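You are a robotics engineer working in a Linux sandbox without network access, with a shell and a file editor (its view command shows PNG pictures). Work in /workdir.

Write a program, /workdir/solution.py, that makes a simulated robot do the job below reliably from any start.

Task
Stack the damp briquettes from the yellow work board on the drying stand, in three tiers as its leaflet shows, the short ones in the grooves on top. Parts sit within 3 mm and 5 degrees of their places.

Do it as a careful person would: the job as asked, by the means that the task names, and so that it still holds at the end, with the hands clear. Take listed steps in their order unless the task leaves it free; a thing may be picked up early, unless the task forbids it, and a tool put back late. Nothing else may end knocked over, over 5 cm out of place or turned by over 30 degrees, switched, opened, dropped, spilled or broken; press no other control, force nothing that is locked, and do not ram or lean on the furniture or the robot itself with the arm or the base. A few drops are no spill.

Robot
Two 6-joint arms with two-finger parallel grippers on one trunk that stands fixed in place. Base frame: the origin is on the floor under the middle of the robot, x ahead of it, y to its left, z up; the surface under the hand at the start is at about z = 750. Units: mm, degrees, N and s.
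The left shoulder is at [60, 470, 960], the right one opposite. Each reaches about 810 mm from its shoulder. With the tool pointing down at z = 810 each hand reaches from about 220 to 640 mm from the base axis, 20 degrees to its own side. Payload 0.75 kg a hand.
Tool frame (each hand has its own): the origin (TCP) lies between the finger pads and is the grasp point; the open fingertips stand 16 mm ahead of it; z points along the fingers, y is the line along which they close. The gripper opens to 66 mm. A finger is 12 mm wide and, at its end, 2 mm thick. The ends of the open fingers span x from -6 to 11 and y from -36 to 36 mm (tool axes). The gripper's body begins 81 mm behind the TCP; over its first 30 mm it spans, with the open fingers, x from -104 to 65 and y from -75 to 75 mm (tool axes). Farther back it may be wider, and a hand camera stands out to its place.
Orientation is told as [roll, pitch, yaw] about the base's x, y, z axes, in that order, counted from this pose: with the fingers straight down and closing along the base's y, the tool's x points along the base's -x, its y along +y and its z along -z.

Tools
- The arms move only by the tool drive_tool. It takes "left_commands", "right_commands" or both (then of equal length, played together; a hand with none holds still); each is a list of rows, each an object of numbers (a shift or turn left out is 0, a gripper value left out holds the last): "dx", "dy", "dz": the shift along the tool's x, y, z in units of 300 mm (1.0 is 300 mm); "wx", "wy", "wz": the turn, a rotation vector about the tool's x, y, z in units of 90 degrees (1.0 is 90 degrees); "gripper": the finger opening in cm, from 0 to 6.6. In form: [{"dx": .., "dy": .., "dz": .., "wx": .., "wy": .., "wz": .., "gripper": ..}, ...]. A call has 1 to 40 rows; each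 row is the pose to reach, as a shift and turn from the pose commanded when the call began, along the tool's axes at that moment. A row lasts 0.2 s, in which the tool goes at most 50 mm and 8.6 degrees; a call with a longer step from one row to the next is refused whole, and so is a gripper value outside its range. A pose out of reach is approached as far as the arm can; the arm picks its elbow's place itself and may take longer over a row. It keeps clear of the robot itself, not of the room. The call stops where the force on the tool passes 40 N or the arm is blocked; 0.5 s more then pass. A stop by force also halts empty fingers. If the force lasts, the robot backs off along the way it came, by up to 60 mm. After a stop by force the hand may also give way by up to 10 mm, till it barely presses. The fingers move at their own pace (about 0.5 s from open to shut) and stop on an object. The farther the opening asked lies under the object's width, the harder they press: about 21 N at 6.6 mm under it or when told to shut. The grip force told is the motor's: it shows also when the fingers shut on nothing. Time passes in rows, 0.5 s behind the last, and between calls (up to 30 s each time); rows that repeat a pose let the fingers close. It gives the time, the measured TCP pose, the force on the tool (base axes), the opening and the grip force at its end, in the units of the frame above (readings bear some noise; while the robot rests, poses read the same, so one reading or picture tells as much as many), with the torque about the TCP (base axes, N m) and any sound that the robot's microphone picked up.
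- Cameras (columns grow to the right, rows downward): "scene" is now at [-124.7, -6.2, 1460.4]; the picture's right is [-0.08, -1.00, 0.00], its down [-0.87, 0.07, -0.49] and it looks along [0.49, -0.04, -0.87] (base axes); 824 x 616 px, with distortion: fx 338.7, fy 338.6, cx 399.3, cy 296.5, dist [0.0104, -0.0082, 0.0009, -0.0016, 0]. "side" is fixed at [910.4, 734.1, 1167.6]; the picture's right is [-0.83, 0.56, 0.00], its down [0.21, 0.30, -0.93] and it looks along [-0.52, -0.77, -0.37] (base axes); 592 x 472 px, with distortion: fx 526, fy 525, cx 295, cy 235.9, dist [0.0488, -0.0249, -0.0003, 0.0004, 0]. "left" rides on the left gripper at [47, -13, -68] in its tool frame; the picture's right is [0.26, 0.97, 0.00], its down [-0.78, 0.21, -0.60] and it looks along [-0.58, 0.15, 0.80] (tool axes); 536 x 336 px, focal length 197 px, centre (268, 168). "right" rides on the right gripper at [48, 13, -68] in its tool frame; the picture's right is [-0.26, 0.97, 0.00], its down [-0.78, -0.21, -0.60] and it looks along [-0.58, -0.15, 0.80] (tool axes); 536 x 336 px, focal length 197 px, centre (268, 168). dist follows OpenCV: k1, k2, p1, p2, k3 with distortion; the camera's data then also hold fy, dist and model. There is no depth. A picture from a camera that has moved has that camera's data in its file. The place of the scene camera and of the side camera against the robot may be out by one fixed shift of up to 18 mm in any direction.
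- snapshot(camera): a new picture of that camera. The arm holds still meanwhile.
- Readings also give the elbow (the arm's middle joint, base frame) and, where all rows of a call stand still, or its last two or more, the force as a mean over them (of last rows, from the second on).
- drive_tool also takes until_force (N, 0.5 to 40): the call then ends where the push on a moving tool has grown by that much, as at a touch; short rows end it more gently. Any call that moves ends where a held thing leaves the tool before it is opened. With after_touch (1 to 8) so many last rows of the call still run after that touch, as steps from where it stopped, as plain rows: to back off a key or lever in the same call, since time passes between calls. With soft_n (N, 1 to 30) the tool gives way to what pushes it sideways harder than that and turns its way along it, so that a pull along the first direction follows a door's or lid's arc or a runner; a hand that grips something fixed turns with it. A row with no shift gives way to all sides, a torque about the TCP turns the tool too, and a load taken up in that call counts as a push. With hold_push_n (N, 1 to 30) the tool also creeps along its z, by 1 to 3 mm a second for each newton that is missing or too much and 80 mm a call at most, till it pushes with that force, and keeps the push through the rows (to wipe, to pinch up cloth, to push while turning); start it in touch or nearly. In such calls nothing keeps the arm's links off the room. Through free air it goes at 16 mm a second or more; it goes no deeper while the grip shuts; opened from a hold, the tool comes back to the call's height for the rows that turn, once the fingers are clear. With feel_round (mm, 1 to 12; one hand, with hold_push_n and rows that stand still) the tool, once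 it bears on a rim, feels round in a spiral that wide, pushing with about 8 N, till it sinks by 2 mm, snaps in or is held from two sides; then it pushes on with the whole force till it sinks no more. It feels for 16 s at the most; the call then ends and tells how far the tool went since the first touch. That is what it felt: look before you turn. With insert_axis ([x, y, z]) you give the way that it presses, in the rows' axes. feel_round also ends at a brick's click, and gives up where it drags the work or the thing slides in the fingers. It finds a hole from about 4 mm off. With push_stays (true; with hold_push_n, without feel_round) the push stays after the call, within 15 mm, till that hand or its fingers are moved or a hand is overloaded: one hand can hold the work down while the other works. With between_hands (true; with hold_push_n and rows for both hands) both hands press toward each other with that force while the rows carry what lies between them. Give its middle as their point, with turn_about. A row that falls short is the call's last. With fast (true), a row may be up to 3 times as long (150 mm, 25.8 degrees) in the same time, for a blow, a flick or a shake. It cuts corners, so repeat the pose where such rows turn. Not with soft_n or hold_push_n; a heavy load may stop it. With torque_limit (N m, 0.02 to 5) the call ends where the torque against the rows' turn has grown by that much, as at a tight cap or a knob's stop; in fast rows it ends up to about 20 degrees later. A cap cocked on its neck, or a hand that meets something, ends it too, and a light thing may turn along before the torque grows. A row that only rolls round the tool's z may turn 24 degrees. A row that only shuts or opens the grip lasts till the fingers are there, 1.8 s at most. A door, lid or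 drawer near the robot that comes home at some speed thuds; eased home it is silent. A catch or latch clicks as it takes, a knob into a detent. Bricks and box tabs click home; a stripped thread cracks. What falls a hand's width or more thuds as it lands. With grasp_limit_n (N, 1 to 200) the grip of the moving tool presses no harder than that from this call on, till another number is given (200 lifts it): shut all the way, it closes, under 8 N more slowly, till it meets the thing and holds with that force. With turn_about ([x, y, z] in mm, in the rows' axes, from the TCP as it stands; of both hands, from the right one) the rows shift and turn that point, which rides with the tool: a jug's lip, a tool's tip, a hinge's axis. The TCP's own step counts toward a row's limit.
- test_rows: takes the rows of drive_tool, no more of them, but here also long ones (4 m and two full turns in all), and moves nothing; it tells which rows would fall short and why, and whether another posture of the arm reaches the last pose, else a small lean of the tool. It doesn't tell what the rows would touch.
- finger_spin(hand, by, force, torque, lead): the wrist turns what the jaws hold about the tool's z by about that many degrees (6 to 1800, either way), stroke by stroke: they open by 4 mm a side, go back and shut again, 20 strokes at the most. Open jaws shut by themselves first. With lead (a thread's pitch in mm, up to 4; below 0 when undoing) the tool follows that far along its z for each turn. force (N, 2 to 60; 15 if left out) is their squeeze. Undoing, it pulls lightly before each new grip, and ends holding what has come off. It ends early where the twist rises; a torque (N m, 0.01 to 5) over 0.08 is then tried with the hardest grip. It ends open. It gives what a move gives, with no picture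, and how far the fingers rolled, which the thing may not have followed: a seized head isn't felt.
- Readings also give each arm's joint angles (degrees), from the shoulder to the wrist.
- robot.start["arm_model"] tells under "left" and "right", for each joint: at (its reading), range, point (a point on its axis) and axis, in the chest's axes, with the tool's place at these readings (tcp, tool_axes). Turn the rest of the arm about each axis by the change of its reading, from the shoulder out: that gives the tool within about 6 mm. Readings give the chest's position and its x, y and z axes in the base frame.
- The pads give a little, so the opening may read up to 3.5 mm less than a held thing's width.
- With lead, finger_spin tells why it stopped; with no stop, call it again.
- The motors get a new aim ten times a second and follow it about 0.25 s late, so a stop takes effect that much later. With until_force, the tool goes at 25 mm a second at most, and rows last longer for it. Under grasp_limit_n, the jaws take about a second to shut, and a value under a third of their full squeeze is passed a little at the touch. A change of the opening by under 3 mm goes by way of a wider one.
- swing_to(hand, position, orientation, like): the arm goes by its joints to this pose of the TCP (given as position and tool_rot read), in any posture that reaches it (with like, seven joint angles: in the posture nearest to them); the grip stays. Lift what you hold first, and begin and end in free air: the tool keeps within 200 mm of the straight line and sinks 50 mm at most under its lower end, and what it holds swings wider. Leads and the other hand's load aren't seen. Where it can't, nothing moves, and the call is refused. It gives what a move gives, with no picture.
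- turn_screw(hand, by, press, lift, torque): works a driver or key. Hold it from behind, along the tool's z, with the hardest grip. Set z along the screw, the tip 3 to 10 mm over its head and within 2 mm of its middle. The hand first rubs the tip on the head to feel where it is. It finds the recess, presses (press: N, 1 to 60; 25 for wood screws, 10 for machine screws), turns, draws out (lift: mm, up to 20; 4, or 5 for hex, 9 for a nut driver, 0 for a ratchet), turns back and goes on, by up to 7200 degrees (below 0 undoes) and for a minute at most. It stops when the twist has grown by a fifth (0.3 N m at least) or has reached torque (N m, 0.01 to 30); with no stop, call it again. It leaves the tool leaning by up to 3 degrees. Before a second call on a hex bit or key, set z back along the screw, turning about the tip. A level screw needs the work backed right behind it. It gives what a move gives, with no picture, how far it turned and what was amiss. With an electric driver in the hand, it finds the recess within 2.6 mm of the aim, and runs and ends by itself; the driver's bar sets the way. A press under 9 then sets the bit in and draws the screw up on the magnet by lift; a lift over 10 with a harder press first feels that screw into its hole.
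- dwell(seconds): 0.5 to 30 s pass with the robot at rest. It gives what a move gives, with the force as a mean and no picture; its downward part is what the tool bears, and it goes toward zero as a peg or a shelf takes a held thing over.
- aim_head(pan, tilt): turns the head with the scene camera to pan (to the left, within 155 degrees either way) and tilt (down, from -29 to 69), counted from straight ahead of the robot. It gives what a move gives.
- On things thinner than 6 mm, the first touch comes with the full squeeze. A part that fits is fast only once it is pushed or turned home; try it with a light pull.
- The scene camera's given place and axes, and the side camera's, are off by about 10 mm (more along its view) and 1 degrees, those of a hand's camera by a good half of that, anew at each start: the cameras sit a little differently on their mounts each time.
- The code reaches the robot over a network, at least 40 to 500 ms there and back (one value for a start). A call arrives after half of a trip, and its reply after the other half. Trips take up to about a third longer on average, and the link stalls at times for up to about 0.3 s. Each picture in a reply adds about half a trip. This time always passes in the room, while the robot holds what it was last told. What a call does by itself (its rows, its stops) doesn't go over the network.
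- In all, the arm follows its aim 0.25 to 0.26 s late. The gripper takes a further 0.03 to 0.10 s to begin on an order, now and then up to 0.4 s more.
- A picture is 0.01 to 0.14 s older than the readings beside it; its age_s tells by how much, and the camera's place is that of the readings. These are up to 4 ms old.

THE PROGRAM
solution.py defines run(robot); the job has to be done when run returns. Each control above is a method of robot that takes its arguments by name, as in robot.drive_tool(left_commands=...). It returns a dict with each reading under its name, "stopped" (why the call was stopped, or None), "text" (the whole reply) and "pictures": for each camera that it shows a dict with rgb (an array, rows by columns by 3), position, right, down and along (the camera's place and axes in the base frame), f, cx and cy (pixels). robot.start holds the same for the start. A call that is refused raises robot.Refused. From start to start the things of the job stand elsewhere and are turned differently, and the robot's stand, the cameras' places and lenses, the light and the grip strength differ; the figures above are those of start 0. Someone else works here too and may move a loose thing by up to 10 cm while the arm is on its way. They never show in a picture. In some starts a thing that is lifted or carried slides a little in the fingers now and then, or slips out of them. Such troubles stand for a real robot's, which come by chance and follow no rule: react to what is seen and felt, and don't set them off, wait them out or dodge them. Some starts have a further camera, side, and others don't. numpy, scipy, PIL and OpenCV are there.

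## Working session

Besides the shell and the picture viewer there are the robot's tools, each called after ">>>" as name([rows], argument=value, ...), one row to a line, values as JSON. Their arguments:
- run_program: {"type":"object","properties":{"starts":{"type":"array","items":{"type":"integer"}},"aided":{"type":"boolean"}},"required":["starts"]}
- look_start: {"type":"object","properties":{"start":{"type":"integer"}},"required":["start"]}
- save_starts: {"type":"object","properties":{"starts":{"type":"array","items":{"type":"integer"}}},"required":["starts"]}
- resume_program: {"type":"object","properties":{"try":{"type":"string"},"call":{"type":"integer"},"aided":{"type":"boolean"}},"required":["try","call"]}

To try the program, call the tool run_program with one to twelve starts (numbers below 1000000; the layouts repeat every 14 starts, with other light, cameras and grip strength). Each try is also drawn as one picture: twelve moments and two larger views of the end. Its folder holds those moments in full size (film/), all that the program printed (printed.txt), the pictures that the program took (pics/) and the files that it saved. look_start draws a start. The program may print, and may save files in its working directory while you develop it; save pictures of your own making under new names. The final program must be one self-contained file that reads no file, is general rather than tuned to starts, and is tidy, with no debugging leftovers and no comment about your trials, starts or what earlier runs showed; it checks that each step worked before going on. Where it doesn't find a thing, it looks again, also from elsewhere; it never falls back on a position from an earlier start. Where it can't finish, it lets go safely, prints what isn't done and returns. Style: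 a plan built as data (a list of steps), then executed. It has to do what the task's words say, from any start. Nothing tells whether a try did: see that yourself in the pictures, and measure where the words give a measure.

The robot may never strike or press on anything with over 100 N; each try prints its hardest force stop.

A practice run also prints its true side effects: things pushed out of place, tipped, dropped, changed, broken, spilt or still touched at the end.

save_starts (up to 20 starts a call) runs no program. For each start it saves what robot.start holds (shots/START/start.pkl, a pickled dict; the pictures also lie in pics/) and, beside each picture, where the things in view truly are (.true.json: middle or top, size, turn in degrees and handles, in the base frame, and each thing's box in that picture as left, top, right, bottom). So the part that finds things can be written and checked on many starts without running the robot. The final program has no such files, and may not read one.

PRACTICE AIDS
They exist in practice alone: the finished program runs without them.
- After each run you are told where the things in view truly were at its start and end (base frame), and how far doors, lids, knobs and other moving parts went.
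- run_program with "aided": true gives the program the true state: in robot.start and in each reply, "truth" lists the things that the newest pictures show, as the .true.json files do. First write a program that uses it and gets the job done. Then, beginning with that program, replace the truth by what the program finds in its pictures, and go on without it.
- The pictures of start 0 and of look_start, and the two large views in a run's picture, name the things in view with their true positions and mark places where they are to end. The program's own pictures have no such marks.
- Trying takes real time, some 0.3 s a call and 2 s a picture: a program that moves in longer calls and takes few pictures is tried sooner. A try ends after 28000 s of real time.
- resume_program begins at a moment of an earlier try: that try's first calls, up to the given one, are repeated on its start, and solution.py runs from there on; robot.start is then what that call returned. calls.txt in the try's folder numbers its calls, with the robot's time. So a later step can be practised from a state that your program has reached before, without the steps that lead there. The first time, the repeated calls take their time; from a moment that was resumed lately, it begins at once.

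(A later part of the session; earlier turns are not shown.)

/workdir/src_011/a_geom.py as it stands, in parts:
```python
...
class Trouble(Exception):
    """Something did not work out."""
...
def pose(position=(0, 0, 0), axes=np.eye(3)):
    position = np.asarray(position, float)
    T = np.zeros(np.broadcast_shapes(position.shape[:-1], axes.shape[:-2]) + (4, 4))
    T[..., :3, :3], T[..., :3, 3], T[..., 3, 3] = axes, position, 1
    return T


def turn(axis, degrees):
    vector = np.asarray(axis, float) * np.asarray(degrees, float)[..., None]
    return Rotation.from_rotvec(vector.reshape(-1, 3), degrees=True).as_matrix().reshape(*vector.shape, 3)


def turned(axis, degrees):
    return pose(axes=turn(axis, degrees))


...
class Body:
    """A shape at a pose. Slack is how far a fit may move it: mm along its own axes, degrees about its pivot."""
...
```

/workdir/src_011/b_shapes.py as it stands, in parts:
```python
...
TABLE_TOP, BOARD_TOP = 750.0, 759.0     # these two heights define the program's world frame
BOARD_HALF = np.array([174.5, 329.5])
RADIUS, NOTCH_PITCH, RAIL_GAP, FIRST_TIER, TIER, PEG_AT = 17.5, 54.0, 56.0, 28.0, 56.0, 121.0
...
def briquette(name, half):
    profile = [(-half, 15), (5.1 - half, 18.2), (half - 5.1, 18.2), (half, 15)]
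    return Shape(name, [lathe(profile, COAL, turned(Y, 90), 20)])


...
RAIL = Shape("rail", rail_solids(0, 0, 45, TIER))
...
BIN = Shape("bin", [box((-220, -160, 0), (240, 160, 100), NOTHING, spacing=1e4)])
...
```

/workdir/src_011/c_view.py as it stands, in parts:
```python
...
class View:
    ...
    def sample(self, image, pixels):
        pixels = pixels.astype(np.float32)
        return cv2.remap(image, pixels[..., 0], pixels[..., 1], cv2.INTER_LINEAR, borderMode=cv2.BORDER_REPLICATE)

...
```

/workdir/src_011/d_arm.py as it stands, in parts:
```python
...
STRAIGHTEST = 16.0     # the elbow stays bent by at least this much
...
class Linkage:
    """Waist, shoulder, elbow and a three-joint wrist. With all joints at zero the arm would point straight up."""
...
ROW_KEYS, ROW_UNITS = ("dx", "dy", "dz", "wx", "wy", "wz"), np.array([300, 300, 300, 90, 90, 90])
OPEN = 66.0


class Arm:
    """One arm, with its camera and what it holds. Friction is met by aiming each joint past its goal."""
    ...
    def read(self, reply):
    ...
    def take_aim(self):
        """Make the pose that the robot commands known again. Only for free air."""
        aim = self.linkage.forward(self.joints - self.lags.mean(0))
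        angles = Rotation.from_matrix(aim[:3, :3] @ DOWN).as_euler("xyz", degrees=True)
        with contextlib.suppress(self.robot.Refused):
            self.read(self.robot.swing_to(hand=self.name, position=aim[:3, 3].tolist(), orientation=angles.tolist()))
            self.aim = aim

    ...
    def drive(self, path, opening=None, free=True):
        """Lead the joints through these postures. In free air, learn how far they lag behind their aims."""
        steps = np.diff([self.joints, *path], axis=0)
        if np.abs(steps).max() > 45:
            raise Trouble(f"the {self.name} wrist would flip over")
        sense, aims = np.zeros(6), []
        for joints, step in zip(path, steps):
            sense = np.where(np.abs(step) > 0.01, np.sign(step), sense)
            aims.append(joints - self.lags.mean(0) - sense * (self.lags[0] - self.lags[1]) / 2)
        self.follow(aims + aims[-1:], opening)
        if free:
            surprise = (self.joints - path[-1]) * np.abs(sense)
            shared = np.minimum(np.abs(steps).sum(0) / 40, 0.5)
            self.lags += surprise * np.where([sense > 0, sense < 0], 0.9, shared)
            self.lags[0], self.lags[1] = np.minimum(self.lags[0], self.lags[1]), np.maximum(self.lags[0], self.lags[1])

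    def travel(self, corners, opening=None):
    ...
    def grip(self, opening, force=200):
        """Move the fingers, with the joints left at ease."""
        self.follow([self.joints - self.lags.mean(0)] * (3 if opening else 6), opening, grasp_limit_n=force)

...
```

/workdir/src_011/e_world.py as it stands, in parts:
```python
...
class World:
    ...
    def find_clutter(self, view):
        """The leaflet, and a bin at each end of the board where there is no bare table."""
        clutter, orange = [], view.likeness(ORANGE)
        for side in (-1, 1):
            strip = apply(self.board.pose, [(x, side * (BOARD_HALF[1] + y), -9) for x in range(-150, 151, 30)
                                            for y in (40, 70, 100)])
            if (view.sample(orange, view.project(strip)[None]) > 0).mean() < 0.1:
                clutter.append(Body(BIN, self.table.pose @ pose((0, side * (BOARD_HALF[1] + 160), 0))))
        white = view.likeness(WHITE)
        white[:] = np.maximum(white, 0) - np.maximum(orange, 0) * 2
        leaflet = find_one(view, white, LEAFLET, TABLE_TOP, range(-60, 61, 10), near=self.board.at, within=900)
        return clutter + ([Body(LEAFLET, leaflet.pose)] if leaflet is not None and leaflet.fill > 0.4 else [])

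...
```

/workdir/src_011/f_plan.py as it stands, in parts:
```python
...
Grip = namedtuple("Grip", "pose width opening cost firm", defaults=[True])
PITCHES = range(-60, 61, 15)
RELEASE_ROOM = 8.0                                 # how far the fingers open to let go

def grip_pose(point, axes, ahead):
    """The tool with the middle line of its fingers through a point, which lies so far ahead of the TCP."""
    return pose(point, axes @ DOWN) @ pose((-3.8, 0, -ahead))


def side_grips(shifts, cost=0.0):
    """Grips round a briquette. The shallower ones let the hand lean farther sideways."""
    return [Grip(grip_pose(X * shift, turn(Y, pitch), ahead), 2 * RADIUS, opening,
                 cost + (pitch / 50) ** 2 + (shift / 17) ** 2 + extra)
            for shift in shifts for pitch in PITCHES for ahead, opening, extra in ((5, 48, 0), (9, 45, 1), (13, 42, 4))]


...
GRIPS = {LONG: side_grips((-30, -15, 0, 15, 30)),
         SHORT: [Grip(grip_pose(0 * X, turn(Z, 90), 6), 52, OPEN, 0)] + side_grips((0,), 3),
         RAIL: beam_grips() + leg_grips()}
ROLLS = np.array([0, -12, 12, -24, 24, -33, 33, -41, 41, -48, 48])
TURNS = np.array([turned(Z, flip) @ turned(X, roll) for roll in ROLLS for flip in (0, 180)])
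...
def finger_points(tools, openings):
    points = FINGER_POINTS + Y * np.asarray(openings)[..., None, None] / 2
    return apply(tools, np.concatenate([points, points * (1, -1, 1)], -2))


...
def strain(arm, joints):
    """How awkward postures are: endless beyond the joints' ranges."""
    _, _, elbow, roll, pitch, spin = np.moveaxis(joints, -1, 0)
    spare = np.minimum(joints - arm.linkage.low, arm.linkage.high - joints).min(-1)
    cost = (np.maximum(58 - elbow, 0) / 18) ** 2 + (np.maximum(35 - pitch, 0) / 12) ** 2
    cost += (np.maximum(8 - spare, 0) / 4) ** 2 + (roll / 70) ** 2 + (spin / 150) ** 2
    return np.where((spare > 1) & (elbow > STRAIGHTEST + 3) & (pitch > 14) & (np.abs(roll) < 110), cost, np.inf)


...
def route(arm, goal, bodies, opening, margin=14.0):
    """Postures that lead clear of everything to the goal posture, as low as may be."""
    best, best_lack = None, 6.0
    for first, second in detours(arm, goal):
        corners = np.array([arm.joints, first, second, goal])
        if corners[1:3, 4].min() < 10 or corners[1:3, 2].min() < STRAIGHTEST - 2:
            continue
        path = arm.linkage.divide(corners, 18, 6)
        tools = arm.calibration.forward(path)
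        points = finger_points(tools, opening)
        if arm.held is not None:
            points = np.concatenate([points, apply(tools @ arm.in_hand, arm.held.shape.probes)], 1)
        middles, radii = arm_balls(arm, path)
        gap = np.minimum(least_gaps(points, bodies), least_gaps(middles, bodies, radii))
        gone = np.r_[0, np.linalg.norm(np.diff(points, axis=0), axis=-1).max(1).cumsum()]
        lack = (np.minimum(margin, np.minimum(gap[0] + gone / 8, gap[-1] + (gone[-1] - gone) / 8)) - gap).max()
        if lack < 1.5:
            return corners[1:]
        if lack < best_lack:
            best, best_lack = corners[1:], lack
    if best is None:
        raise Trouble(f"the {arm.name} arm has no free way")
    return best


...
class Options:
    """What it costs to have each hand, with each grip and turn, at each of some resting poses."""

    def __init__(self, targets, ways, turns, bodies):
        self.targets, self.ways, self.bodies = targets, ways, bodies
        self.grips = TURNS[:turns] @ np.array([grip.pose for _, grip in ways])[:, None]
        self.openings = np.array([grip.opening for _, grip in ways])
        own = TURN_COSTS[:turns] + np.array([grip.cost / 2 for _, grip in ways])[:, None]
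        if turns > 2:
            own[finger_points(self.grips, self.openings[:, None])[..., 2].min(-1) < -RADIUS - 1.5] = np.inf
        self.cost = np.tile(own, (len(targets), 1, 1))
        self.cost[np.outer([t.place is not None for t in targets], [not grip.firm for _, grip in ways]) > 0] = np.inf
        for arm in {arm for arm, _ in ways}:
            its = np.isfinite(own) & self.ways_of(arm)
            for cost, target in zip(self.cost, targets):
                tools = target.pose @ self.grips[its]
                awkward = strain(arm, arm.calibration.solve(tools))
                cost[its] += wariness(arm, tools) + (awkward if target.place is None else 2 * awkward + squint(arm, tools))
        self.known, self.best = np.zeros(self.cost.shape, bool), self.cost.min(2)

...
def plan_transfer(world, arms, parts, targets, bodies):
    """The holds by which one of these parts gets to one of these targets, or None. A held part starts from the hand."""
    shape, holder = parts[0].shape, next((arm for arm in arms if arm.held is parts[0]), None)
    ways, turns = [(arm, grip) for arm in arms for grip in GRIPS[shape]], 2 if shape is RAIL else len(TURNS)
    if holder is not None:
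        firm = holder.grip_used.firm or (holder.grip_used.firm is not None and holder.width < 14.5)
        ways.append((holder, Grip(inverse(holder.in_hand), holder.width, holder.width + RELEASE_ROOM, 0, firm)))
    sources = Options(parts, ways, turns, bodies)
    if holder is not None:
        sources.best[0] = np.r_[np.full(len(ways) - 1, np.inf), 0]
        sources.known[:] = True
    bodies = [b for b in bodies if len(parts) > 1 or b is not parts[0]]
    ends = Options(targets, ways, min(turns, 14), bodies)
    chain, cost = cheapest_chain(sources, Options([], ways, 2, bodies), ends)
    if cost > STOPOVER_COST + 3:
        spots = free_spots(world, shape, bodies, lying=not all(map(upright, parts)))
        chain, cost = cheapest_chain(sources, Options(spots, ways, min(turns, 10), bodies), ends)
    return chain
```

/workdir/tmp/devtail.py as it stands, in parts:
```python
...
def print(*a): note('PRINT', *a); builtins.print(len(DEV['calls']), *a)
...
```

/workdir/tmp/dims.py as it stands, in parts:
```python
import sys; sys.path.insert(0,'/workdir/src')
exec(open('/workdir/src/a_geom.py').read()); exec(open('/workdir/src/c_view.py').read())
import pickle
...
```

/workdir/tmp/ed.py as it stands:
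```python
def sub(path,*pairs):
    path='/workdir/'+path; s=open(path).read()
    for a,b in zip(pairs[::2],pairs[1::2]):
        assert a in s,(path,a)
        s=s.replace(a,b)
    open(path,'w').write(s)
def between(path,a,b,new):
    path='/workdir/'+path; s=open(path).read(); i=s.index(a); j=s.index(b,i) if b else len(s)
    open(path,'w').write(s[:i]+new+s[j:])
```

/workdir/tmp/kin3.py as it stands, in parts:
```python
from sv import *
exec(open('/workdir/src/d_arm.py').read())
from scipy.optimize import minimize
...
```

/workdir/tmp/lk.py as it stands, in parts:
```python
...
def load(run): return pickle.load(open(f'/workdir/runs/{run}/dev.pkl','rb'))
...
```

```bash
cd /workdir && cat src/g_job.py tmp/devtail.py
```

```text
# ---------------------------------------------------------------- the plan (places in the stand's frame)

Step = namedtuple("Step", "name shape places")


def tier(k):
    return [pose((x * NOTCH_PITCH, 0, FIRST_TIER + k * TIER + RADIUS), turn(Z, 90)) for x in (-1.5, -0.5, 0.5, 1.5)]


def rails(k):
    return [pose((0, y * RAIL_GAP, FIRST_TIER + k * TIER)) for y in (-0.5, 0.5)]


def grooves(*numbers):
    rise = np.sqrt((2 * RADIUS) ** 2 - (NOTCH_PITCH / 2) ** 2)
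    return [shifted(tier(2)[k], (NOTCH_PITCH / 2, 0, rise)) for k in numbers]


PLAN = [Step("first tier", LONG, tier(0)),
        Step("first pair of rails", RAIL, rails(0)),
        Step("second tier", LONG, tier(1)),
        Step("second pair of rails", RAIL, rails(1)),
        Step("third tier", LONG, tier(2)),
        Step("middle groove", SHORT, grooves(1)),
        Step("outer grooves", SHORT, grooves(0, 2))]

# ---------------------------------------------------------------- carrying it out

PARKING = {"left": pose((260, 620, 1080), DOWN), "right": pose((240, -620, 1100), DOWN)}
HEAD = dict(pan=5, tilt=54)
SQUEEZE = {LONG: 16, SHORT: 16, RAIL: 200}                  # N; the damp ones are held gently
ROUGH = np.array([1.2, 1.2, 1.5, 2.0, 2.0, 1.5])            # tolerances: mm along x, y, z and degrees about them
FINE = np.array([0.5, 0.5, 0.9, 0.8, 0.8, 0.4])
CLEARANCE = {LONG: 2.3, SHORT: 2.0, RAIL: 1.0}              # parts are lined up this high, clear of what is below
SEATED = {LONG: (2.4, 3.5, 4), SHORT: (2.8, 4.5, 4), RAIL: (4, 4, 4)}     # the misfit that a stacked part may show


def misfit(part, place):
    """How far a part is from a place: mm sideways, mm in height and degrees. It may lie either way round."""
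    off = inverse(place) @ part.pose
    cosine = abs(off[0, 0]) if part.shape is not RAIL else min(abs(off[0, 0]), off[2, 2])
    return np.array([size(off[:2, 3]), abs(off[2, 3]), np.degrees(np.arccos(min(cosine, 1)))])


class Job:
    def __init__(self, robot):
        self.robot, self.world, self.eye, self.carried = robot, None, None, None
        self.arms = [Arm(robot, name) for name in PARKING]

    # ------------------------------------------------------------ looking

    def scene_view(self):
        view = View(self.robot.snapshot(camera="scene")["pictures"]["scene"])
        view.pose = view.pose if self.eye is None else self.eye
        return view

    def survey(self):
        for arm in self.arms:
            self.park(arm)
        self.world.survey(self.scene_view(), held=[arm.held for arm in self.arms])

    def look(self, arm, spans, view=None):
        """Fit what is near the hand to a picture of its camera, which also tells where the hand truly is."""
        view = view or arm.snapshot()
        if not (self.match(arm, view, spans, 1) or self.match(arm, view, (30, 10, 4), 4)):
            raise Trouble(f"the {arm.name} hand's picture does not show what was expected")
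        if arm.held is not None:
            self.find_in_hand(arm, view)
        return view

    def match(self, arm, view, spans, leeway):
        """Tells whether the picture shows the stand and the board as expected. Only then is it believed."""
        world, tool, fingers = self.world, arm.tool, arm.fingers()
        near = [p for p in world.parts if size(p.at - tool[:3, 3]) < 240 and p is not arm.held]
        wanted = [world.stand, world.board] + world.give_slack(near)
        before, view.pose, world.board.slack = [body.pose for body in wanted], tool @ arm.mount, FLAT / 4
        step, doubt = fit(view, world.bodies + fingers, wanted, arm.calibration.tool_doubt(arm.joints) * leeway, tool,
                          fingers + [p for p in world.parts if p is arm.held], spans)
        world.board.slack = None
        matched = all((b.support - least) * b.seen > -6 for b, least in ((world.stand, 0.72), (world.board, 0.35)))
        for body, T in zip(wanted, before):
            if not matched or body.support < 0.5:
                body.pose = T
        if matched:
            arm.calibration.correct(arm.joints, step, doubt)
        if arm.held is not None:
            arm.held.pose = arm.tool @ arm.in_hand
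        return matched

    def find_in_hand(self, arm, view):
        """See how the held part sits between the fingers. If it has shifted there, seek it farther afield."""
        part, bodies, firm = arm.held, self.world.bodies + arm.fingers(), arm.grip_used.firm
        start, (closing, tcp) = part.pose, inverse(arm.in_hand)[:3, 1::2].T
        view.pose, part.pivot = arm.tool @ arm.mount, pose(tcp * (part.shape is RAIL))
        part.slack = np.r_[2.5 - 2.1 * np.abs(closing), (0.8 if firm else 3) + 2.2 * np.abs(closing)]
        part.slack[3] *= 1 if part.shape is RAIL else 0.001
        fit(view, bodies, [part], spans=(10, 5, 4))
        if part.support < 0.7:
            moves = [np.zeros(6)] + [np.r_[way * mm, 0 * X] for way in (np.cross(closing, Z), Z) for mm in (-12, -6, 6, 12)]
            if abs(closing[0]) < 0.5:
                moves += [np.r_[0 * X, closing * degrees] for degrees in (-30, -20, -10, 10, 20, 30)]
            if part.shape is RAIL and not firm:
                moves += [np.r_[0 * X, X * degrees] for degrees in (-36, -24, -12, 12, 24, 36)]
            rivals = [Body(part.shape, start @ part.pivot @ step_pose(move) @ inverse(part.pivot)) for move in moves]
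            for rival in rivals:
                rival.pivot, rival.slack = part.pivot, part.slack * (1.5 if firm else 2.5)
            choose(view, bodies, part, rivals, (20, 10, 5, 4), lead=8)
        if part.support < 0.45 or part.seen < 12:
            part.pose = start
        arm.in_hand = inverse(arm.tool) @ part.pose

    def identify(self, arm, view, part):
        """Make sure from close by whether a briquette is long or short, or whether a rail stands or lies."""
        rivals = [Body(RAIL, T) for T in part.twins] if part.shape is RAIL else [
            Body(shape, part.pose @ pose(X * mm)) for shape in (LONG, SHORT) for mm in (-15.5, 15.5)]
        if rivals:
            choose(view, self.world.bodies + arm.fingers(), part, self.world.give_slack(rivals), (22, 8, 4), lead=5)

    def search(self, shape):
        """Look over the work area with the hands' cameras till a loose part of this shape is found."""
        world = self.world
        doubtful = [p.at for p in world.loose() if shape is not RAIL and world.missing(p.shape) < 0]
        grid = [(x, y, 0) for y in (0, 230, -230, -420) for x in (60, 230, -110)]
        for point in doubtful + list(apply(world.board.pose, grid)):
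            arm = min(self.arms, key=lambda a: size(a.linkage.shoulder - point))
            try:
                self.clear_way_for(arm)
                self.go(arm, self.viewpoint(arm, point, 190), OPEN)
                view = self.look(arm, (14, 6, 4))
            except Trouble:
                continue
            for part in [p for p in world.loose() if p.shape is not RAIL and p.seen > 30]:
                self.identify(arm, view, part)
            if not world.loose(shape):
                world.add_new(view, arm.fingers())
            if world.loose(shape):
                return
        raise Trouble(f"no further {shape.name} is to be seen")

    def viewpoint(self, arm, point, distance):
        """An easy posture in which the hand's camera sees a point."""
        aside = unit(np.cross(Z, arm.linkage.shoulder - point))
        leans, yaws = np.arange(0, 50, 5), np.arange(-90, 91, 30)
        tools = pose(point) @ turned(aside, leans)[:, None] @ turned(Z, yaws) @ pose(distance * Z, DOWN)
        joints = arm.calibration.solve(tools)
        cost = strain(arm, joints) + (leans[:, None] / 25) ** 2
        return joints.reshape(-1, 6)[cost.argmin()]

    def calibrate(self, arm):
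        """Find the camera on the hand by the fingers' outline, and the hand in the world by the stand."""
        world, good = self.world, 0
        for distance, opening in ((190, OPEN), (120, 36), (240, 50), (160, OPEN), (200, 36), (140, 50)):
            self.go(arm, self.viewpoint(arm, world.stand.at, distance), opening)
            view, fingers = arm.snapshot(), arm.fingers()
            fit(view, fingers, fingers, np.diag([5, 5, 5, 0.4, 0.4, 0.4]) ** 2 / (1 + 3 * good), spans=(45, 14, 6, 4))
            if sum(finger.support for finger in fingers) < 1.35:
                continue
            arm.mount = inverse(arm.tool) @ view.pose
            if not good:
                arm.calibration = Calibration(arm.linkage)
                view.pose, doubt = arm.tool @ arm.mount, arm.calibration.tool_doubt(arm.joints)
                arm.calibration.correct(arm.joints, align(view, world.bodies + arm.fingers(), doubt, arm.tool), doubt)
            good = good + 1 if self.match(arm, view, (14, 6, 4), 1) and world.stand.seen > 100 else 0
            if good == 2:
                return self.park(arm)
        raise Trouble(f"the {arm.name} hand's camera does not find the stand")

    # ------------------------------------------------------------ moving

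    def go(self, arm, joints, opening=None):
        obstacles = [b for b in self.world.bodies if b is not arm.held]
        arm.travel(route(arm, joints, obstacles, max(arm.width, opening or 0)), opening)

    def park(self, arm):
        joints = arm.linkage.solve(PARKING[arm.name])
        if np.abs(arm.joints - joints).max() > 5:
            self.go(arm, joints)

    def clear_way_for(self, arm):
        for other in self.arms:
            if other is not arm:
                self.park(other)

    def get_ready(self):
        for arm in self.arms:
            here = arm.linkage.forward(arm.joints)
            above = shifted(here, Z * max(PARKING[arm.name][2, 3] - here[2, 3], 0))
            arm.travel([arm.linkage.solve(T, 30) for T in (above, PARKING[arm.name])], OPEN)
            arm.take_aim()
        self.robot.aim_head(**HEAD)
        view = self.scene_view()
        self.world, self.eye = World(view), view.pose
        for arm in self.arms:
            self.calibrate(arm)

    def take(self, hold):
        """Look at a part from above, close in, grip it, lift it and see how it sits in the hand."""
        arm, grip, part = hold.arm, hold.grip, hold.target
        shape, stance = part.shape, upright(part)

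        def tool(back):
            return part.pose @ hold.turn @ grip.pose @ pose(-back * Z)

        self.clear_way_for(arm)
        self.go(arm, arm.calibration.solve(tool(75)), grip.opening)
        for back, spans in ((34, (22, 8, 4)), (3, (10, 5, 4))):
            view = self.look(arm, spans)
            if back > 30:
                self.identify(arm, view, part)
            if part.support < 0.55:
                self.world.parts.remove(part)
                self.world.mirages.append(part.at)
            if part.support < 0.55 or part.shape is not shape or upright(part) != stance:
                raise Trouble(f"the {shape.name} is not where it seemed to be")
            arm.glide(tool(back))
        arm.settle(tool(0), ROUGH)
        arm.grip(0, SQUEEZE[shape])
        if abs(arm.width - grip.width + 1) > (4 if grip.firm else 7):
            arm.grip(grip.opening)
            arm.glide(tool(60))
            raise Trouble(f"the fingers did not close properly on the {shape.name}")
        arm.held, arm.in_hand, arm.grip_used = part, inverse(grip.pose), grip
        self.carried, part.twins = part, []
        arm.glide(shifted(arm.tool, 30 * Z))
        self.look(arm, (14, 6, 4))

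    def put(self, hold):
        """Bring the held part over its target, line it up by eye, lower it, let go and see how it sits."""
        arm, part, target = hold.arm, hold.arm.held, hold.target
        on_pegs = part.shape is RAIL and target.place is not None
        last, tolerance = 19.0 if on_pegs else CLEARANCE[part.shape], ROUGH if target.place is None else FINE

        def tool(above):
            return shifted(target.pose, above * Z) @ hold.turn @ inverse(arm.in_hand)

        self.go(arm, arm.calibration.solve(tool(last + 28)))
        self.look(arm, (12, 5, 4))
        arm.glide(tool(last + 4))
        for _ in range(6):
            arm.settle(tool(last), tolerance)
            self.look(arm, (6, 4))
            if (part.support - 0.45) * part.seen < -3 and target.place is not None:
                arm.grip_used = arm.grip_used._replace(firm=None)
                raise Trouble(f"it is not clear how the {part.shape.name} sits in the hand")
            if (np.abs(step_between(arm.tool, tool(last))) > 2 * tolerance).any():
                continue
            if not on_pegs:
                break
            arm.glide(tool(-3), pace=6, free=False)
            self.look(arm, (10, 5, 4))
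            if (misfit(part, target.pose) < (2.5, 2.5, 2)).all():
                break
            arm.glide(tool(last + 4), free=False)
        else:
            raise Trouble(f"the {part.shape.name} could not be brought home")
        self.release(arm)
        self.look(arm, (10, 5, 4))
        if target.place is not None:
            if part.support < 0.5 or (misfit(part, target.pose) > SEATED[part.shape]).any():
                raise Trouble(f"the {part.shape.name} does not sit in its place")
            part.place = target.place
            part.pose = target.pose if on_pegs else part.pose

    def release(self, arm):
        part, arm.held, self.carried = arm.held, None, None
        part.pose = part.pose if part.shape is RAIL else shifted(levelled(part.pose), -CLEARANCE[part.shape] * Z)
        arm.grip(arm.width + RELEASE_ROOM)
        arm.glide(arm.tool @ pose(-40 * Z))

    # ------------------------------------------------------------ the steps

    def open_places(self, step):
        places = [Body(step.shape, self.world.stand.pose @ place, place) for place in step.places]
        return [p for p in places if not any(part.place is p.place for part in self.world.parts)]

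    def plan(self, parts, targets, bodies=None):
        return plan_transfer(self.world, self.arms, parts, targets, bodies or self.world.bodies)

    def carry(self, chain, targets):
        """Do the first stage of a chain. Where to put the part is decided anew once it is seen in the hand."""
        if chain is not None and self.carried is None:
            self.attempt(self.take, chain[0])
            chain = self.plan([self.carried], targets)
        if chain is None:
            raise Trouble(f"no hand can bring the {targets[0].shape.name} there")
        self.attempt(self.put, chain[1])

    @staticmethod
    def attempt(action, hold):
        """Take or put. If that fails, the same hold is less likely to be chosen again."""
        try:
            action(hold)
        except Trouble:
            hold.arm.mishaps.append(hold.target.pose @ hold.turn @ hold.grip.pose)
            raise

    def make_room(self, parts, places):
        """Set aside a loose part that is in the way of those that are wanted."""
        world = self.world
        chain = self.plan(parts, places, [b for b in world.bodies if b not in world.loose()])
        if chain is None:
            raise Trouble(f"no hand reaches a {parts[0].shape.name}")

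        def hindrance(body):
            return sum(min(crowding(h.arm, (h.target.pose @ h.turn @ h.grip.pose)[None], [h.grip.opening], [body])[0], 50)
                       + max(22 - gaps(apply(h.target.pose, h.target.shape.probes), [body]).min(), 0) for h in chain)

        blocker = max((p for p in world.loose() if p is not chain[0].target), key=hindrance, default=None)
        spots = [s for s in free_spots(world, blocker.shape, world.bodies)[::5] if not hindrance(s)] if blocker else []
        if not spots:
            raise Trouble(f"there is no room to handle a {parts[0].shape.name}")
        self.carry(self.plan([blocker], spots), spots)

    def transfer(self, step):
        """Bring one part to a place of the step, or at least nearer to that."""
        world, targets = self.world, self.open_places(step)
        astray = [self.carried] if self.carried else [p for p in world.loose() if world.on_stand(p)][:1]
        if astray and astray[0].shape is not step.shape:
            targets = free_spots(world, astray[0].shape, world.bodies)
        elif not world.loose(step.shape):
            self.search(step.shape)
        parts = astray or world.loose(step.shape)
        chain = self.plan(parts, targets)
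        if chain is None and not astray:
            self.make_room(parts, targets)
        else:
            self.carry(chain, targets)

    def fill(self, step):
        """Transfer parts till all places of the step are filled. Give up when that gets nowhere."""
        idle = 0
        while count := len(self.open_places(step)):
            try:
                self.survey()
                self.transfer(step)
            except Trouble as trouble:
                print(f"{step.name}: {trouble}")
                if self.carried and all(arm.held is None for arm in self.arms):
                    self.world.parts.remove(self.carried)
                    self.carried = None
            idle = idle + 1 if len(self.open_places(step)) >= count else 0
            if idle > 6:
                raise Trouble(f"the {step.name} makes no headway")

    def set_down(self, arm):
        """Put the held part on a free spot of the board, or else on whatever is straight below it."""
        for _ in range(3):
            with contextlib.suppress(Trouble):
                if arm.held is not None:
                    spots = free_spots(self.world, arm.held.shape, self.world.bodies)
                    self.carry(self.plan([arm.held], spots), spots)
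        if arm.held is not None:
            drops, below = np.arange(400), [b for b in self.world.bodies if b is not arm.held]
            gap = least_gaps(apply(shifted(arm.held.pose, -np.outer(drops, Z)), arm.held.shape.probes), below)
            arm.glide(shifted(arm.tool, -drops[np.argmax(gap < 2)] * Z), free=False)
            self.release(arm)

    def finish(self):
        """Set down what is still held, and take the hands away."""
        for arm in self.arms if self.world else ():
            try:
                self.set_down(arm)
                self.park(arm)
            except (Trouble, self.robot.Refused) as trouble:
                print(trouble)


def run(robot):
    job, to_do = Job(robot), list(PLAN)
    try:
        job.get_ready()
        while to_do:
            job.fill(to_do[0])
            to_do.pop(0)
    except (Trouble, robot.Refused) as trouble:
        print(f"Stopped: {trouble}. Not done: {', '.join(step.name for step in to_do)}.")
    job.finish()


# ================================================================ DEV
import pickle, time, traceback, builtins
DEV = dict(calls=[], log=[], looks=[], t0=time.process_time())
def note(*a): DEV['log'].append('%d %.0f ' % (len(DEV['calls']), DEV.get('clock', 0)) + ' '.join(str(x) for x in a))
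def print(*a): note('PRINT', *a); builtins.print(len(DEV['calls']), *a)
def f1(v, n=1): return ' '.join('%.*f' % (n, x) for x in np.ravel(v))
class Recorder:
    def __init__(s, robot): s.robot, s.start, s.Refused = robot, robot.start, robot.Refused
    def __getattr__(s, name):
        def call(**kw):
            t = time.time(); rep = getattr(s.robot, name)(**kw); DEV.setdefault('wall', []).append(time.time() - t)
            keep = {k: v for k, v in rep.items() if k != 'text' or rep.get('stopped')}
            DEV['calls'].append((name, kw, keep)); DEV['clock'] = rep.get('clock', DEV.get('clock', 0))
            if rep.get('stopped'): note('STOP', rep['stopped'], [f1(rep[h + k], 0) for h in ('left', 'right') for k in ('_position', '_wrist_force')])
            return rep
        return call
def wrap(cls, name, before=None, after=None):
    inner = getattr(cls, name)
    def outer(*a, **k):
        c = before(*a, **k) if before else None
        r = inner(*a, **k)
        if after: after(c, r, *a, **k)
        return r
    setattr(cls, name, outer)
def tag(b): return b.shape.name[:2].upper() if b.place is not None else b.shape.name[:2]
_fit = fit
def fit(view, bodies, wanted, doubt=None, pivot=None, riders=(), spans=(14, 6, 4)):
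    p0, v0, t = [b.pose for b in bodies], view.pose, time.process_time()
    r = _fit(view, bodies, wanted, doubt, pivot, riders, spans)
    DEV['looks'].append(dict(call=len(DEV['calls']), v0=v0, v=view.pose, doubt=doubt, pivot=pivot, spans=spans, riders=[bodies.index(b) for b in riders],
        bodies=[(b.shape.name if b.shape.name != 'finger' else 'finger%d' % (1 if b.shape is FINGERS[1] else -1), a, b.pose, b in wanted, b.slack, b.support, b.seen) for a, b in zip(p0, bodies)]))
    if doubt is not None or len(wanted) > 1: note('  fit#%d' % (len(DEV['looks']) - 1), 'step', f1(r[0]), '|', ' '.join('%s%s%.0f/%d' % ('*' if b in riders else '', tag(b), 100 * b.support, b.seen) for b in wanted if b.seen > 7), '%.1fs' % (time.process_time() - t))
    return r
def _dr(c, r, arm, path, *a, **k):
    note('    drive', arm.name[0], len(path), 'miss', f1(step_between(arm.calibration.forward(path[-1]), arm.tool)), 'dq', f1(path[-1] - c, 2), 'err', f1(arm.joints - path[-1], 2), 'F', f1(DEV['calls'][-1][2][arm.name + '_wrist_force'], 0))
wrap(Arm, 'drive', lambda arm, *a, **k: arm.joints, _dr)
wrap(Arm, 'grip', None, lambda c, r, arm, *a, **k: note('   grip', a, arm.width, DEV['calls'][-1][2][arm.name + '_finger_force']))
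def _hold(word):
    def f(job, h, *a):
        T = h.target.pose @ h.turn @ h.grip.pose
        note(word, h.arm.name, h.target.shape.name[:5], f1(h.target.at, 0), 'hd %.0f' % heading(h.target.pose), 'place' if h.target.place is not None else '', 'z', f1(T[:3, 2], 2), 'grip', f1(h.grip.pose[:3, 3]), 'q', f1(h.arm.calibration.solve(T), 0))
    return f
def _put(c, r, job, h, *a):
    S = job.world.stand.pose
    note('PLACED', ' ; '.join('%s %s' % (tag(p), f1((inverse(S) @ p.pose - p.place)[:3, 3]) + ' %.1fd' % misfit(p, S @ p.place)[2]) for p in job.world.parts if p.place is not None and p.place is h.target.place), 'lags', f1(h.arm.lags, 2))
wrap(Job, 'take', _hold('TAKE')); wrap(Job, 'put', _hold('PUT'), _put)
def _lk(c, r, job, arm, *a, **k):
    if arm.held is not None: note('   inhand', '%.0f/%.0f' % (100 * arm.held.support, arm.held.seen), 'at', f1(apply(inverse(job.world.stand.pose), arm.held.at)), '|', f1(arm.in_hand[:3, 3]), 'axis', f1(arm.in_hand[:3, 0], 3), 'up', f1(arm.in_hand[:3, 2], 2), 'w', arm.width)
wrap(Job, 'look', None, _lk)
SHAPES = {s.name: s for s in (LONG, SHORT, RAIL, STAND, BOARD, TABLE, LEAFLET, BIN, PLATFORM)}
ALL_PLACES = [p for s in PLAN for p in s.places]
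def state_of(job):
    w = job.world
    body = lambda b: (b.shape.name, b.pose, next((i for i, p in enumerate(ALL_PLACES) if p is b.place), None), {k: v for k, v in vars(b).items() if k not in ('shape', 'pose', 'place')})
    return dict(eye=job.eye, fixed=[body(b) for b in (w.stand, w.board, w.table, w.platform)], clutter=[body(b) for b in w.clutter], parts=[body(b) for b in w.parts],
                arms=[dict(errors=a.calibration.errors, doubt=a.calibration.doubt, lags=a.lags.copy(), mount=a.mount, aim=a.aim, joints=a.joints, width=a.width, held=a.held is not None) for a in job.arms])
def restore(job, s):
    def body(n, T, i, extra):
        b = Body(SHAPES[n], np.array(T), None if i is None else ALL_PLACES[i]); return b
    w = job.world = World.__new__(World); job.eye = np.array(s['eye'])
    w.stand, w.board, w.table, w.platform = [body(*b) for b in s['fixed']]; w.clutter = [body(*b) for b in s['clutter']]; w.parts = [body(*b) for b in s['parts']]; w.mirages = []
    for a, d in zip(job.arms, s['arms']):
        a.calibration.errors, a.calibration.doubt, a.lags, a.mount, a.aim, a.joints, a.width = (np.array(d[k]) if k != 'width' else d[k] for k in ('errors', 'doubt', 'lags', 'mount', 'aim', 'joints', 'width'))
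def _sv(job):
    DEV.setdefault('states', {})[len(DEV['calls'])] = state_of(job); note('SCENE')
wrap(Job, 'scene_view', lambda job: _sv(job) if job.world else None)
wrap(Job, 'survey', None, lambda c, r, job: note('SURVEY', [len(job.world.loose(s)) for s in (LONG, SHORT, RAIL)], 'cpu %.0f' % (time.process_time() - DEV['t0'])))
wrap(Job, 'get_ready', lambda job: DEV.__setitem__('job', job))
_run = run
def run(robot):
    rec = Recorder(robot)
    try:
        HOOK(rec) if 'HOOK' in globals() else _run(rec)
    except Exception:
        print(traceback.format_exc()[-900:])
    finally:
        job = DEV.pop('job', None)
        if job and job.world: DEV['end'] = state_of(job)
        DEV['start'] = dict(rec.start)
        open('log.txt', 'w').write('\n'.join(DEV['log']) + '\n')
        for _, _, rep in DEV['calls']:
            for p in (rep.get('pictures') or {}).values():
                if isinstance(p['rgb'], np.ndarray): p['rgb'] = cv2.imencode('.png', p['rgb'])[1].tobytes()
        pickle.dump(DEV, open('dev.pkl', 'wb'))
```

```bash
cd /workdir/tmp
python3 - <<'E'
exec(open('ed.py').read())
sub('src/d_arm.py',
'''    @staticmethod
    def loads(joints):''','''    def spare(self, joints):
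        """How far the joint nearest to an end of its range is from that end."""
        return np.minimum(joints - self.low, self.high - joints).min(-1)

    @staticmethod
    def loads(joints):''',
'''OPEN = 66.0

''','''OPEN = 66.0
LAG_RANGE = np.array([[-0.5, -0.3, -0.7, -0.9, -0.9, -0.6], [0.5, 2.7, 1.3, 0.9, 0.9, 0.6]])

''',
'''        steps = np.diff([self.joints, *path], axis=0)
''','''        path = np.clip(path, self.linkage.low + 1, self.linkage.high - 1)
        steps = np.diff([self.joints, *path], axis=0)
''',
'''        if free:
            surprise''','''        if np.abs(self.joints - path[-1]).max() > 5:
            self.take_aim()
            raise Trouble(f"the {self.name} arm did not get where it was sent")
        if free:
            surprise''',
'''            self.lags += surprise * np.where([sense > 0, sense < 0], 0.9, shared)
            self.lags[0], self.lags[1] = np.minimum(self.lags[0], self.lags[1]), np.maximum(self.lags[0], self.lags[1])
''','''            self.lags += surprise * np.where([sense > 0, sense < 0], 0.9, shared)
            self.lags = np.sort(self.lags, axis=0).clip(*LAG_RANGE)
''')
sub('src/f_plan.py',
'''    spare = np.minimum(joints - arm.linkage.low, arm.linkage.high - joints).min(-1)
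''','''    spare = arm.linkage.spare(joints)
''',
'''        if corners[1:3, 4].min() < 10 or corners[1:3, 2].min() < STRAIGHTEST - 2:
            continue
''','''        spare = arm.linkage.spare(corners)
        if corners[1:3, 4].min() < 10 or corners[1:3, 2].min() < STRAIGHTEST - 2 or spare.min() < min(3, *spare[::3]):
            continue
''')
sub('src/e_world.py',
'''Body(BIN, self.table.pose @ pose((0, side * (BOARD_HALF[1] + 160), 0)))''',
'''Body(BIN, self.board.pose @ pose((0, side * (BOARD_HALF[1] + 160), TABLE_TOP - BOARD_TOP)))''')
sub('src/c_view.py',
'''        pixels = pixels.astype(np.float32)
        return cv2.remap(''','''        if not pixels.size:
            return np.zeros(pixels.shape[:-1] + image.shape[2:])
        pixels = pixels.astype(np.float32)
        return cv2.remap(''')
E
cat p1.py; cat jb.py; cat ev.py; cat mk.py; ls
```

```text
import sys
from sv import *
P=pickle.load(open('surveys.pkl','rb'))
import os
if not os.path.exists('worlds.pkl'):
    W={}
    for st in range(14):
        w=World(View(P[st])); TB=true_bodies(st); to_true=TB[0].pose@inverse(w.stand.pose)
        W[st]=[(b.shape.name,to_true@b.pose) for b in w.clutter+[p for p in w.parts if p.shape is SHORT]]
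    pickle.dump(W,open('worlds.pkl','wb'))
W=pickle.load(open('worlds.pkl','rb')); SH={s.name:s for s in (SHORT,LEAFLET,BIN)}
class R: pass
def places(shape,T,xs,ys,z,a):
    return [Body(shape,T@pose((x,y,z),turn(Z,a)),1) for x in xs for y in ys]
for st in map(int,sys.argv[1:]):
    r=R(); r.start=pickle.load(open(f'../shots/{st}/start.pkl','rb')); arms=[Arm(r,h) for h in('left','right')]
    TB=true_bodies(st); w=World.__new__(World); w.stand,w.board,w.table=TB[:3]; w.platform=Body(PLATFORM,pose())
    w.parts=TB[3:]+[Body(SHORT,T) for n,T in W[st] if 'short' in n]; w.clutter=[Body(SH[n],T) for n,T in W[st] if 'short' not in n]
    S=w.stand.pose; plan=[]
    for k in range(3):
        plan.append(places(LONG,S,(-81,-27,27,81),(0,),45.5+56*k,90))
        if k<2: plan.append(places(RAIL,S,(0,),(-28,28),28+56*k,0))
    plan.append(places(SHORT,S,(-54,0,54),(0,),45.5+112+22.3,90))
    out='%d:'%st; t0=time.time(); tm=0
    for pl in plan:
        while pl:
            parts=w.loose(pl[0].shape)
            if not parts: out+=' none'; break
            t=time.time()
            ch=plan_transfer(w,arms,parts,pl,w.bodies)
            if ch is None: ch=plan_transfer(w,arms,parts,pl,[b for b in w.bodies if b not in w.loose()]); out+=' BLOCKED'
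            if ch is None: out+=' FAIL(%s %s)'%(pl[0].shape.name[:4],[p.at[:2].round().tolist() for p in parts]); parts[0].pose=pl[0].pose; parts[0].place=1; pl.pop(0); continue
            tm=max(tm,time.time()-t)
            def d(h):
                T=h.target.pose@h.turn@h.grip.pose; q=h.arm.calibration.solve(T)
                return '%s%s%.0f/e%.0f'%(h.arm.name[0],{26:'LEG',17.5:'PIN'}.get(h.grip.width,''),np.degrees(np.arccos(min(1,-T[2,2]))),q[2])
            if len(ch)>2: out+=' [%s %s]'%(ch[0].target.at[:2].round().astype(int),'>'.join(d(h) for h in ch))
            else: out+=' '+d(ch[0])[0]
            p=ch[0].target; p.pose=ch[-1].target.pose; p.place=1; pl.remove(ch[-1].target)
        out+=' |'
    print(out,'%.0fs max %.1f'%(time.time()-t0,tm),flush=True)
# offline Job from a logged state: job=job_at(run, call)
from lk import *
exec(open('/workdir/src/g_job.py').read())
ALL_PLACES=[p for s in PLAN for p in s.places]
def job_at(D,call):
    class R: start=D['start']; Refused=Exception
    job=Job(R); s=D['end'] if call is None else D['states'][max(k for k in D['states'] if k<=call)]
    def body(n,T,i,extra): return Body(SH[n],np.array(T),None if i is None else ALL_PLACES[i])
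    w=job.world=World.__new__(World); job.eye=s['eye']; w.mirages=[]
    w.stand,w.board,w.table,w.platform=[body(*b) for b in s['fixed']]; w.clutter=[body(*b) for b in s['clutter']]; w.parts=[body(*b) for b in s['parts']]
    for a,d in zip(job.arms,s['arms']):
        a.calibration.errors,a.calibration.doubt,a.lags,a.mount,a.aim,a.joints,a.width=(d[k] for k in ('errors','doubt','lags','mount','aim','joints','width'))
    return job
# refit & draw matched (green) / unmatched (red) edge points: ev.py cols scale run:fit ...
from lk import *
def draw2(v,B,W,k,gamma=0.6):
    im=cv2.resize((255*(np.clip(v.rgb,0,255)/255)**gamma).astype(np.uint8),None,fx=k,fy=k,interpolation=cv2.INTER_CUBIC)
    e=visible_edges(v,B,W); s,x=edge_evidence(v,e,4); pick=(s**2*np.exp(-np.arange(-4,5)**2/(8*1.2**2))).argmax(1); n=np.arange(len(s))
    for p,st,ex in zip(e.pixel,s[n,pick],x[n,pick]):
        q=(p+.5)*k-.5; cv2.circle(im,(int(q[0]*8),int(q[1]*8)),int(6*k),(255,0,0) if st<=.3 else (0,255,0) if abs(ex)<2 else (255,0,255),-1,cv2.LINE_AA,3)
    return np.ascontiguousarray(im)
if __name__=='__main__':
    ims=[];cache={}
    for spec in sys.argv[3:]:
        run,a=spec.split(':'); D=cache.get(run) or cache.setdefault(run,load(run)); v,B,W,L=scene(D,int(a),True)
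        fit(v,B,W,L['doubt'],L['pivot'],[B[i] for i in L['riders']],L['spans'])
        im=draw2(v,B,W,float(sys.argv[2])); cv2.putText(im,spec[9:]+' '+' '.join('%s%.0f/%d'%(b.shape.name[:2],100*b.support,b.seen) for b in W if b.seen>15),(5,18),0,0.5,(255,255,255),2); ims.append(im)
    tile(ims,int(sys.argv[1]),'m1.png')
# usage: mk.py cols scale RUN:fit ...   (-n before, rN raw)
from lk import *
cache={}; ims=[]; K=float(sys.argv[2])
for spec in sys.argv[3:]:
    run,a=spec.split(':'); D=cache.get(run) or cache.setdefault(run,load(run))
    raw=a.startswith('r'); a=a.lstrip('r'); v,B,W,L=scene(D,abs(int(a)),a.startswith('-'))
    hand=v.rgb.shape[1]<600; k=K if hand else K*536/380; crop=None if hand else (245,150,625,388)
    im=draw(v,B,[b for b in B if (b in W or B.index(b) in L['riders'] or b.shape.name=='finger') and not raw or b.shape.name=='board'],k,crop)
    im=np.ascontiguousarray(im); cv2.putText(im,'%s %s call %d'%(run[4:],a,L['call']),(5,18),0,0.55,(255,255,255),2); ims.append(im)
tile(ims,int(sys.argv[1]),'m1.png')
D.pkl
aims.py
al.py
base.py
c_view_old.py
cald.py
calf.py
devtail.py
dims.py
ed.py
ev.py
exp1.py
fr.py
fr2.py
fr3.py
fv.py
g1.py
h1.py
h2.py
h3.py
h4.py
ih.py
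jb.py
kin.pkl
kin.py
kin2.py
kin3.py
lk.py
m1.png
m2.png
m3.png
mk.py
mont.py
mounts.pkl
o1.txt
o2.txt
obs.py
obs2.py
p1.py
p2.py
p3.py
p4.py
poses.pkl
q1.py
q10.py
q11.py
q2.py
q3.py
q4.py
q5.py
q6.py
q7.py
q8.py
q9.py
r1.py
rp.py
sc.py
scene_poses.pkl
st1.py
st2.py
st3.py
surveys.pkl
sv.py
t1.py
t2.py
t3.py
t4.py
t5.py
t6.py
t7.py
t8.py
tr.py
two.pkl
worlds.pkl
```

```bash
cd /workdir && python3 - <<'E'
import sys; sys.path.insert(0,'tmp')
import pickle,numpy as np
exec(''.join(open('src/%s.py'%m).read()+'\n' for m in ('a_geom','b_shapes','c_view','c2_search','d_arm')))
D=pickle.load(open('runs/011_start28/dev.pkl','rb'))
L=Linkage(D['start'],'left'); print(L.low,L.high,L.upper,L.fore,L.hand)
E
grep -n "short" runs/011_start28/log.txt | head -20; du -sh runs; df -h /workdir | tail -1
```

```text
[-175.          -92.80972659   -9.18076305 -175.         -105.04673857
 -175.        ] [175.          81.19027341 166.81923695 175.         125.95326143
 175.        ] 305.86784728048815 300.0230824453345 199.72816526469163
673:509 1030 TAKE right short 327 -203 776 hd -1  z 0.00 0.00 -1.00 grip 0.0 3.8 6.0 q 50 36 104 -2 41 -37
684:519 1049 PUT right short 343 100 939 hd 0 place z 0.00 0.54 -0.84 grip -0.0 3.2 5.7 q 61 51 48 18 53 145
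721:547 1094 TAKE right short 434 -204 777 hd -0  z 0.00 0.00 -1.00 grip 0.0 3.8 6.0 q 40 46 84 -3 51 -48
732:557 1112 PUT right short 343 46 939 hd 0 place z -0.00 0.41 -0.91 grip -0.2 4.1 5.7 q 60 44 56 12 59 146
755:575 1145 TAKE right short 539 -204 777 hd -0  z 0.00 -0.00 -1.00 grip 0.0 3.8 6.0 q 32 61 55 -3 65 -55
766:585 1170 PUT right short 475 -22 776 hd 0  z 0.00 0.41 -0.91 grip -0.1 4.6 6.0 q 44 63 54 22 48 122
782:597 1196 TAKE left short 477 -24 777 hd -179  z 0.01 -0.41 -0.91 grip 0.0 3.8 6.0 q -46 68 42 -21 53 54
795:609 1218 PUT left short 343 154 939 hd 0 place z 0.00 0.00 -1.00 grip 0.2 3.3 7.1 q -50 23 86 -1 71 41
2.2G	runs
/dev/vda        252G  3.7G   78G   5% /
```

```bash
cd /workdir/tmp && python3 - <<'E'
exec(open('ed.py').read())
sub('src/f_plan.py',
'''PITCHES = range(-60, 61, 15)
''','''PITCHES, ROLLS = range(-60, 61, 15), (0, -10, 10)
''',
'''    return [Grip(grip_pose(X * shift, turn(Y, pitch), ahead), 2 * RADIUS, opening,
                 cost + (pitch / 50) ** 2 + (shift / 17) ** 2 + extra)
            for shift in shifts for pitch in PITCHES for ahead, opening, extra in ((5, 48, 0), (9, 45, 1), (13, 42, 4))]
''','''    return [Grip(grip_pose(X * shift, turn(X, roll) @ turn(Y, pitch), ahead), 2 * RADIUS, opening,
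                 cost + (pitch / 50) ** 2 + (shift / 17) ** 2 + abs(roll) / 20 + extra)
            for shift in shifts for pitch in PITCHES for roll in ROLLS
            for ahead, opening, extra in ((5, 48, 0), (9, 45, 1), (13, 42, 4))]


def end_grips():
    """Grips on the two ends of a short briquette."""
    return [Grip(grip_pose(0 * X, turn(X, roll) @ turn(Z, 90), 6), 52, OPEN, 0) for roll in ROLLS]
''',
'''[Grip(grip_pose(0 * X, turn(Z, 90), 6), 52, OPEN, 0)] + side_grips((0,), 3),''','''end_grips() + side_grips((0,), 3),''')
between('src/f_plan.py','ROLLS = np.array','\n# ------','''
# A briquette has twelve flat sides and must come to rest on one, so these turns leave it as it is. The first two, a rail.
TURNS = np.array([turned(Z, flip) @ turned(X, roll) for roll in (0, -30, 30, -60, 60) for flip in (0, 180)])
''')
between('src/f_plan.py','    def __init__(self, targets, ways, turns, bodies):','        self.cost = np.tile','''    def __init__(self, targets, ways, bodies, most_roll):
        self.targets, self.ways, self.bodies = targets, ways, bodies
        self.grips = TURNS[:2 + 4 * int(most_roll / 25)] @ np.array([grip.pose for _, grip in ways])[:, None]
        self.openings = np.array([grip.opening for _, grip in ways])
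        own = np.zeros(self.grips.shape[:2]) + np.array([grip.cost / 2 for _, grip in ways])[:, None]
        if most_roll:
            roll = np.degrees(np.arctan2(self.grips[..., 1, 2], -self.grips[..., 2, 2]))
            lowest = finger_points(self.grips, self.openings[:, None])[..., 2].min(-1)
            own += np.where((np.abs(roll) < most_roll) & (lowest > -RADIUS - 1.5), (roll / 25) ** 2, np.inf)
''')
sub('src/f_plan.py',
'''    ways, turns = [(arm, grip) for arm in arms for grip in GRIPS[shape]], 2 if shape is RAIL else len(TURNS)
''','''    ways, rolls = [(arm, grip) for arm in arms for grip in GRIPS[shape]], shape is not RAIL
''',
'Options(parts, ways, turns, bodies)','Options(parts, ways, bodies, 53 * rolls)',
'Options(targets, ways, min(turns, 14), bodies)','Options(targets, ways, bodies, 35 * rolls)',
'Options([], ways, 2, bodies)','Options([], ways, bodies, 0)',
'Options(spots, ways, min(turns, 10), bodies)','Options(spots, ways, bodies, 33 * rolls)')
sub('src/g_job.py','''    rise = np.sqrt((2 * RADIUS) ** 2 - (NOTCH_PITCH / 2) ** 2)
''','''    rise = 4 * RADIUS - np.sqrt(3) * NOTCH_PITCH / 2        # a short one rests on its neighbours' steepest upper sides
''')
sub('tmp/p1.py','45.5+112+22.3','45.5+112+23.2',"""T[2,2]))),q[2])""","""T[2,2]))),q[2])""")
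E
rm worlds.pkl; export OMP_NUM_THREADS=1; python3 p1.py 0 > o1.txt; (python3 p1.py 1 2 3 4 5 6 7 >> o1.txt & python3 p1.py 8 9 10 11 12 13 > o2.txt; wait); cat o1.txt o2.txt
```

```text
0: l l l l | l l | l l r r | l [[641 -24] rPIN46/e37>rPIN46/e33>l0/e42>l0/e74] | r r [[ 274 -111] r15/e106>r15/e47>l30/e53>l30/e75] r | r r [[ 515 -196] r10/e50>r20/e48>l30/e51>l0/e86] | 11s max 3.3
1: l l l l | l l | l l r l | l l | r r r [[ 712 -149] r46/e37>r46/e40>l30/e48>l30/e62] | r [[ 332 -295] r0/e115>r0/e92>l30/e34>l0/e64] [[ 566 -196] r0/e35>r0/e92>l30/e34>l0/e76] | 18s max 7.5
2: l r l l | l l | l r l l | l l | r r r [[ 652 -209] r30/e61>r30/e47>l0/e39>l0/e84] | r r [[ 303 -349] r30/e122>r30/e48>l20/e45>l10/e66] | 6s max 2.3
3: l l l l | l l | l l l r | l l | r l [[386 -61] r15/e75>r15/e86>l0/e46>l0/e92] [[665 -75] r41/e29>r30/e40>l0/e46>l0/e82] | r [[ 410 -148] r0/e76>r0/e96>l20/e41>l10/e78] [[ 517 -148] r10/e30>r10/e87>l30/e52>l0/e94] | 10s max 2.7
4: l l r l | l l | l l r l | [[617  59] lPIN39/e47>lPIN39/e84>l0/e76>l0/e50] [[664  59] lPIN39/e26>lPIN39/e42>l15/e92>l15/e51] | r r r BLOCKED FAIL(long [[739.0, -181.0]]) | r r [[ 617 -245] r31/e65>r31/e83>l45/e37>l45/e64>l0/e37>l0/e53] | 10s max 3.2
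5: l r l l | l l | l l r l | l l | r r r [[ 680 -165] r41/e45>r30/e50>l15/e47>l15/e75] | r r none | 4s max 1.9
6: l r l l | l l | l r l r | l [[627 -89] rPIN39/e52>rPIN39/e51>l15/e50>l15/e84] | r l r [[ 554 -161] r15/e46>r15/e45>l30/e50>l30/e51] | r r r | 7s max 3.8
7: l l l l | l l | l r r r | l l | r l r [[629 -65] r33/e34>r15/e48>l15/e35>l15/e60] | r r [[ 523 -126] r20/e51>r20/e48>l30/e51>l0/e85] | 10s max 4.8
8: l r l l | l l | r l l r | l [[611   0] lPIN46/e44>lPIN46/e63>l0/e101>l0/e61] | l r r [[ 310 -126] r30/e113>r30/e42>l0/e39>l0/e71] | r r r | 7s max 2.6
9: r l r l | l l | l r l r | l l | l l r r | r r r | 5s max 1.5
10: l l l l | l l | r r l l | l l | r r [[ 292 -112] r15/e100>r15/e42>l30/e53>l30/e75] [[ 670 -163] r42/e42>r18/e65>l30/e39>l30/e49] | r r none | 13s max 5.1
11: l l l l | l l | l l l r | l l | r l [[386 -61] r15/e75>r15/e86>l0/e46>l0/e92] [[679 -72] r48/e30>r46/e62>l0/e46>l0/e82] | l [[ 253 -222] r10/e113>r10/e87>l30/e52>l0/e85] [[ 517 -148] r10/e30>r10/e87>l30/e52>l0/e94] | 10s max 2.5
12: l l l r | l l | l l r l | BLOCKED l [[599  19] lPIN39/e43>lPIN39/e48>l15/e64>l15/e45] | r r r [[ 692 -159] r41/e41>r30/e30>l30/e45>l30/e50] | r r r | 10s max 5.8
13: l r l l | l l | l r l l | l [[602  80] lLEG25/e47>lLEG25/e54>lLEG45/e50>lLEG45/e58>l0/e95>l0/e61] | r r r [[ 621 -174] r31/e57>r31/e47>l31/e60>l31/e72] | r r r | 7s max 3.1
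```

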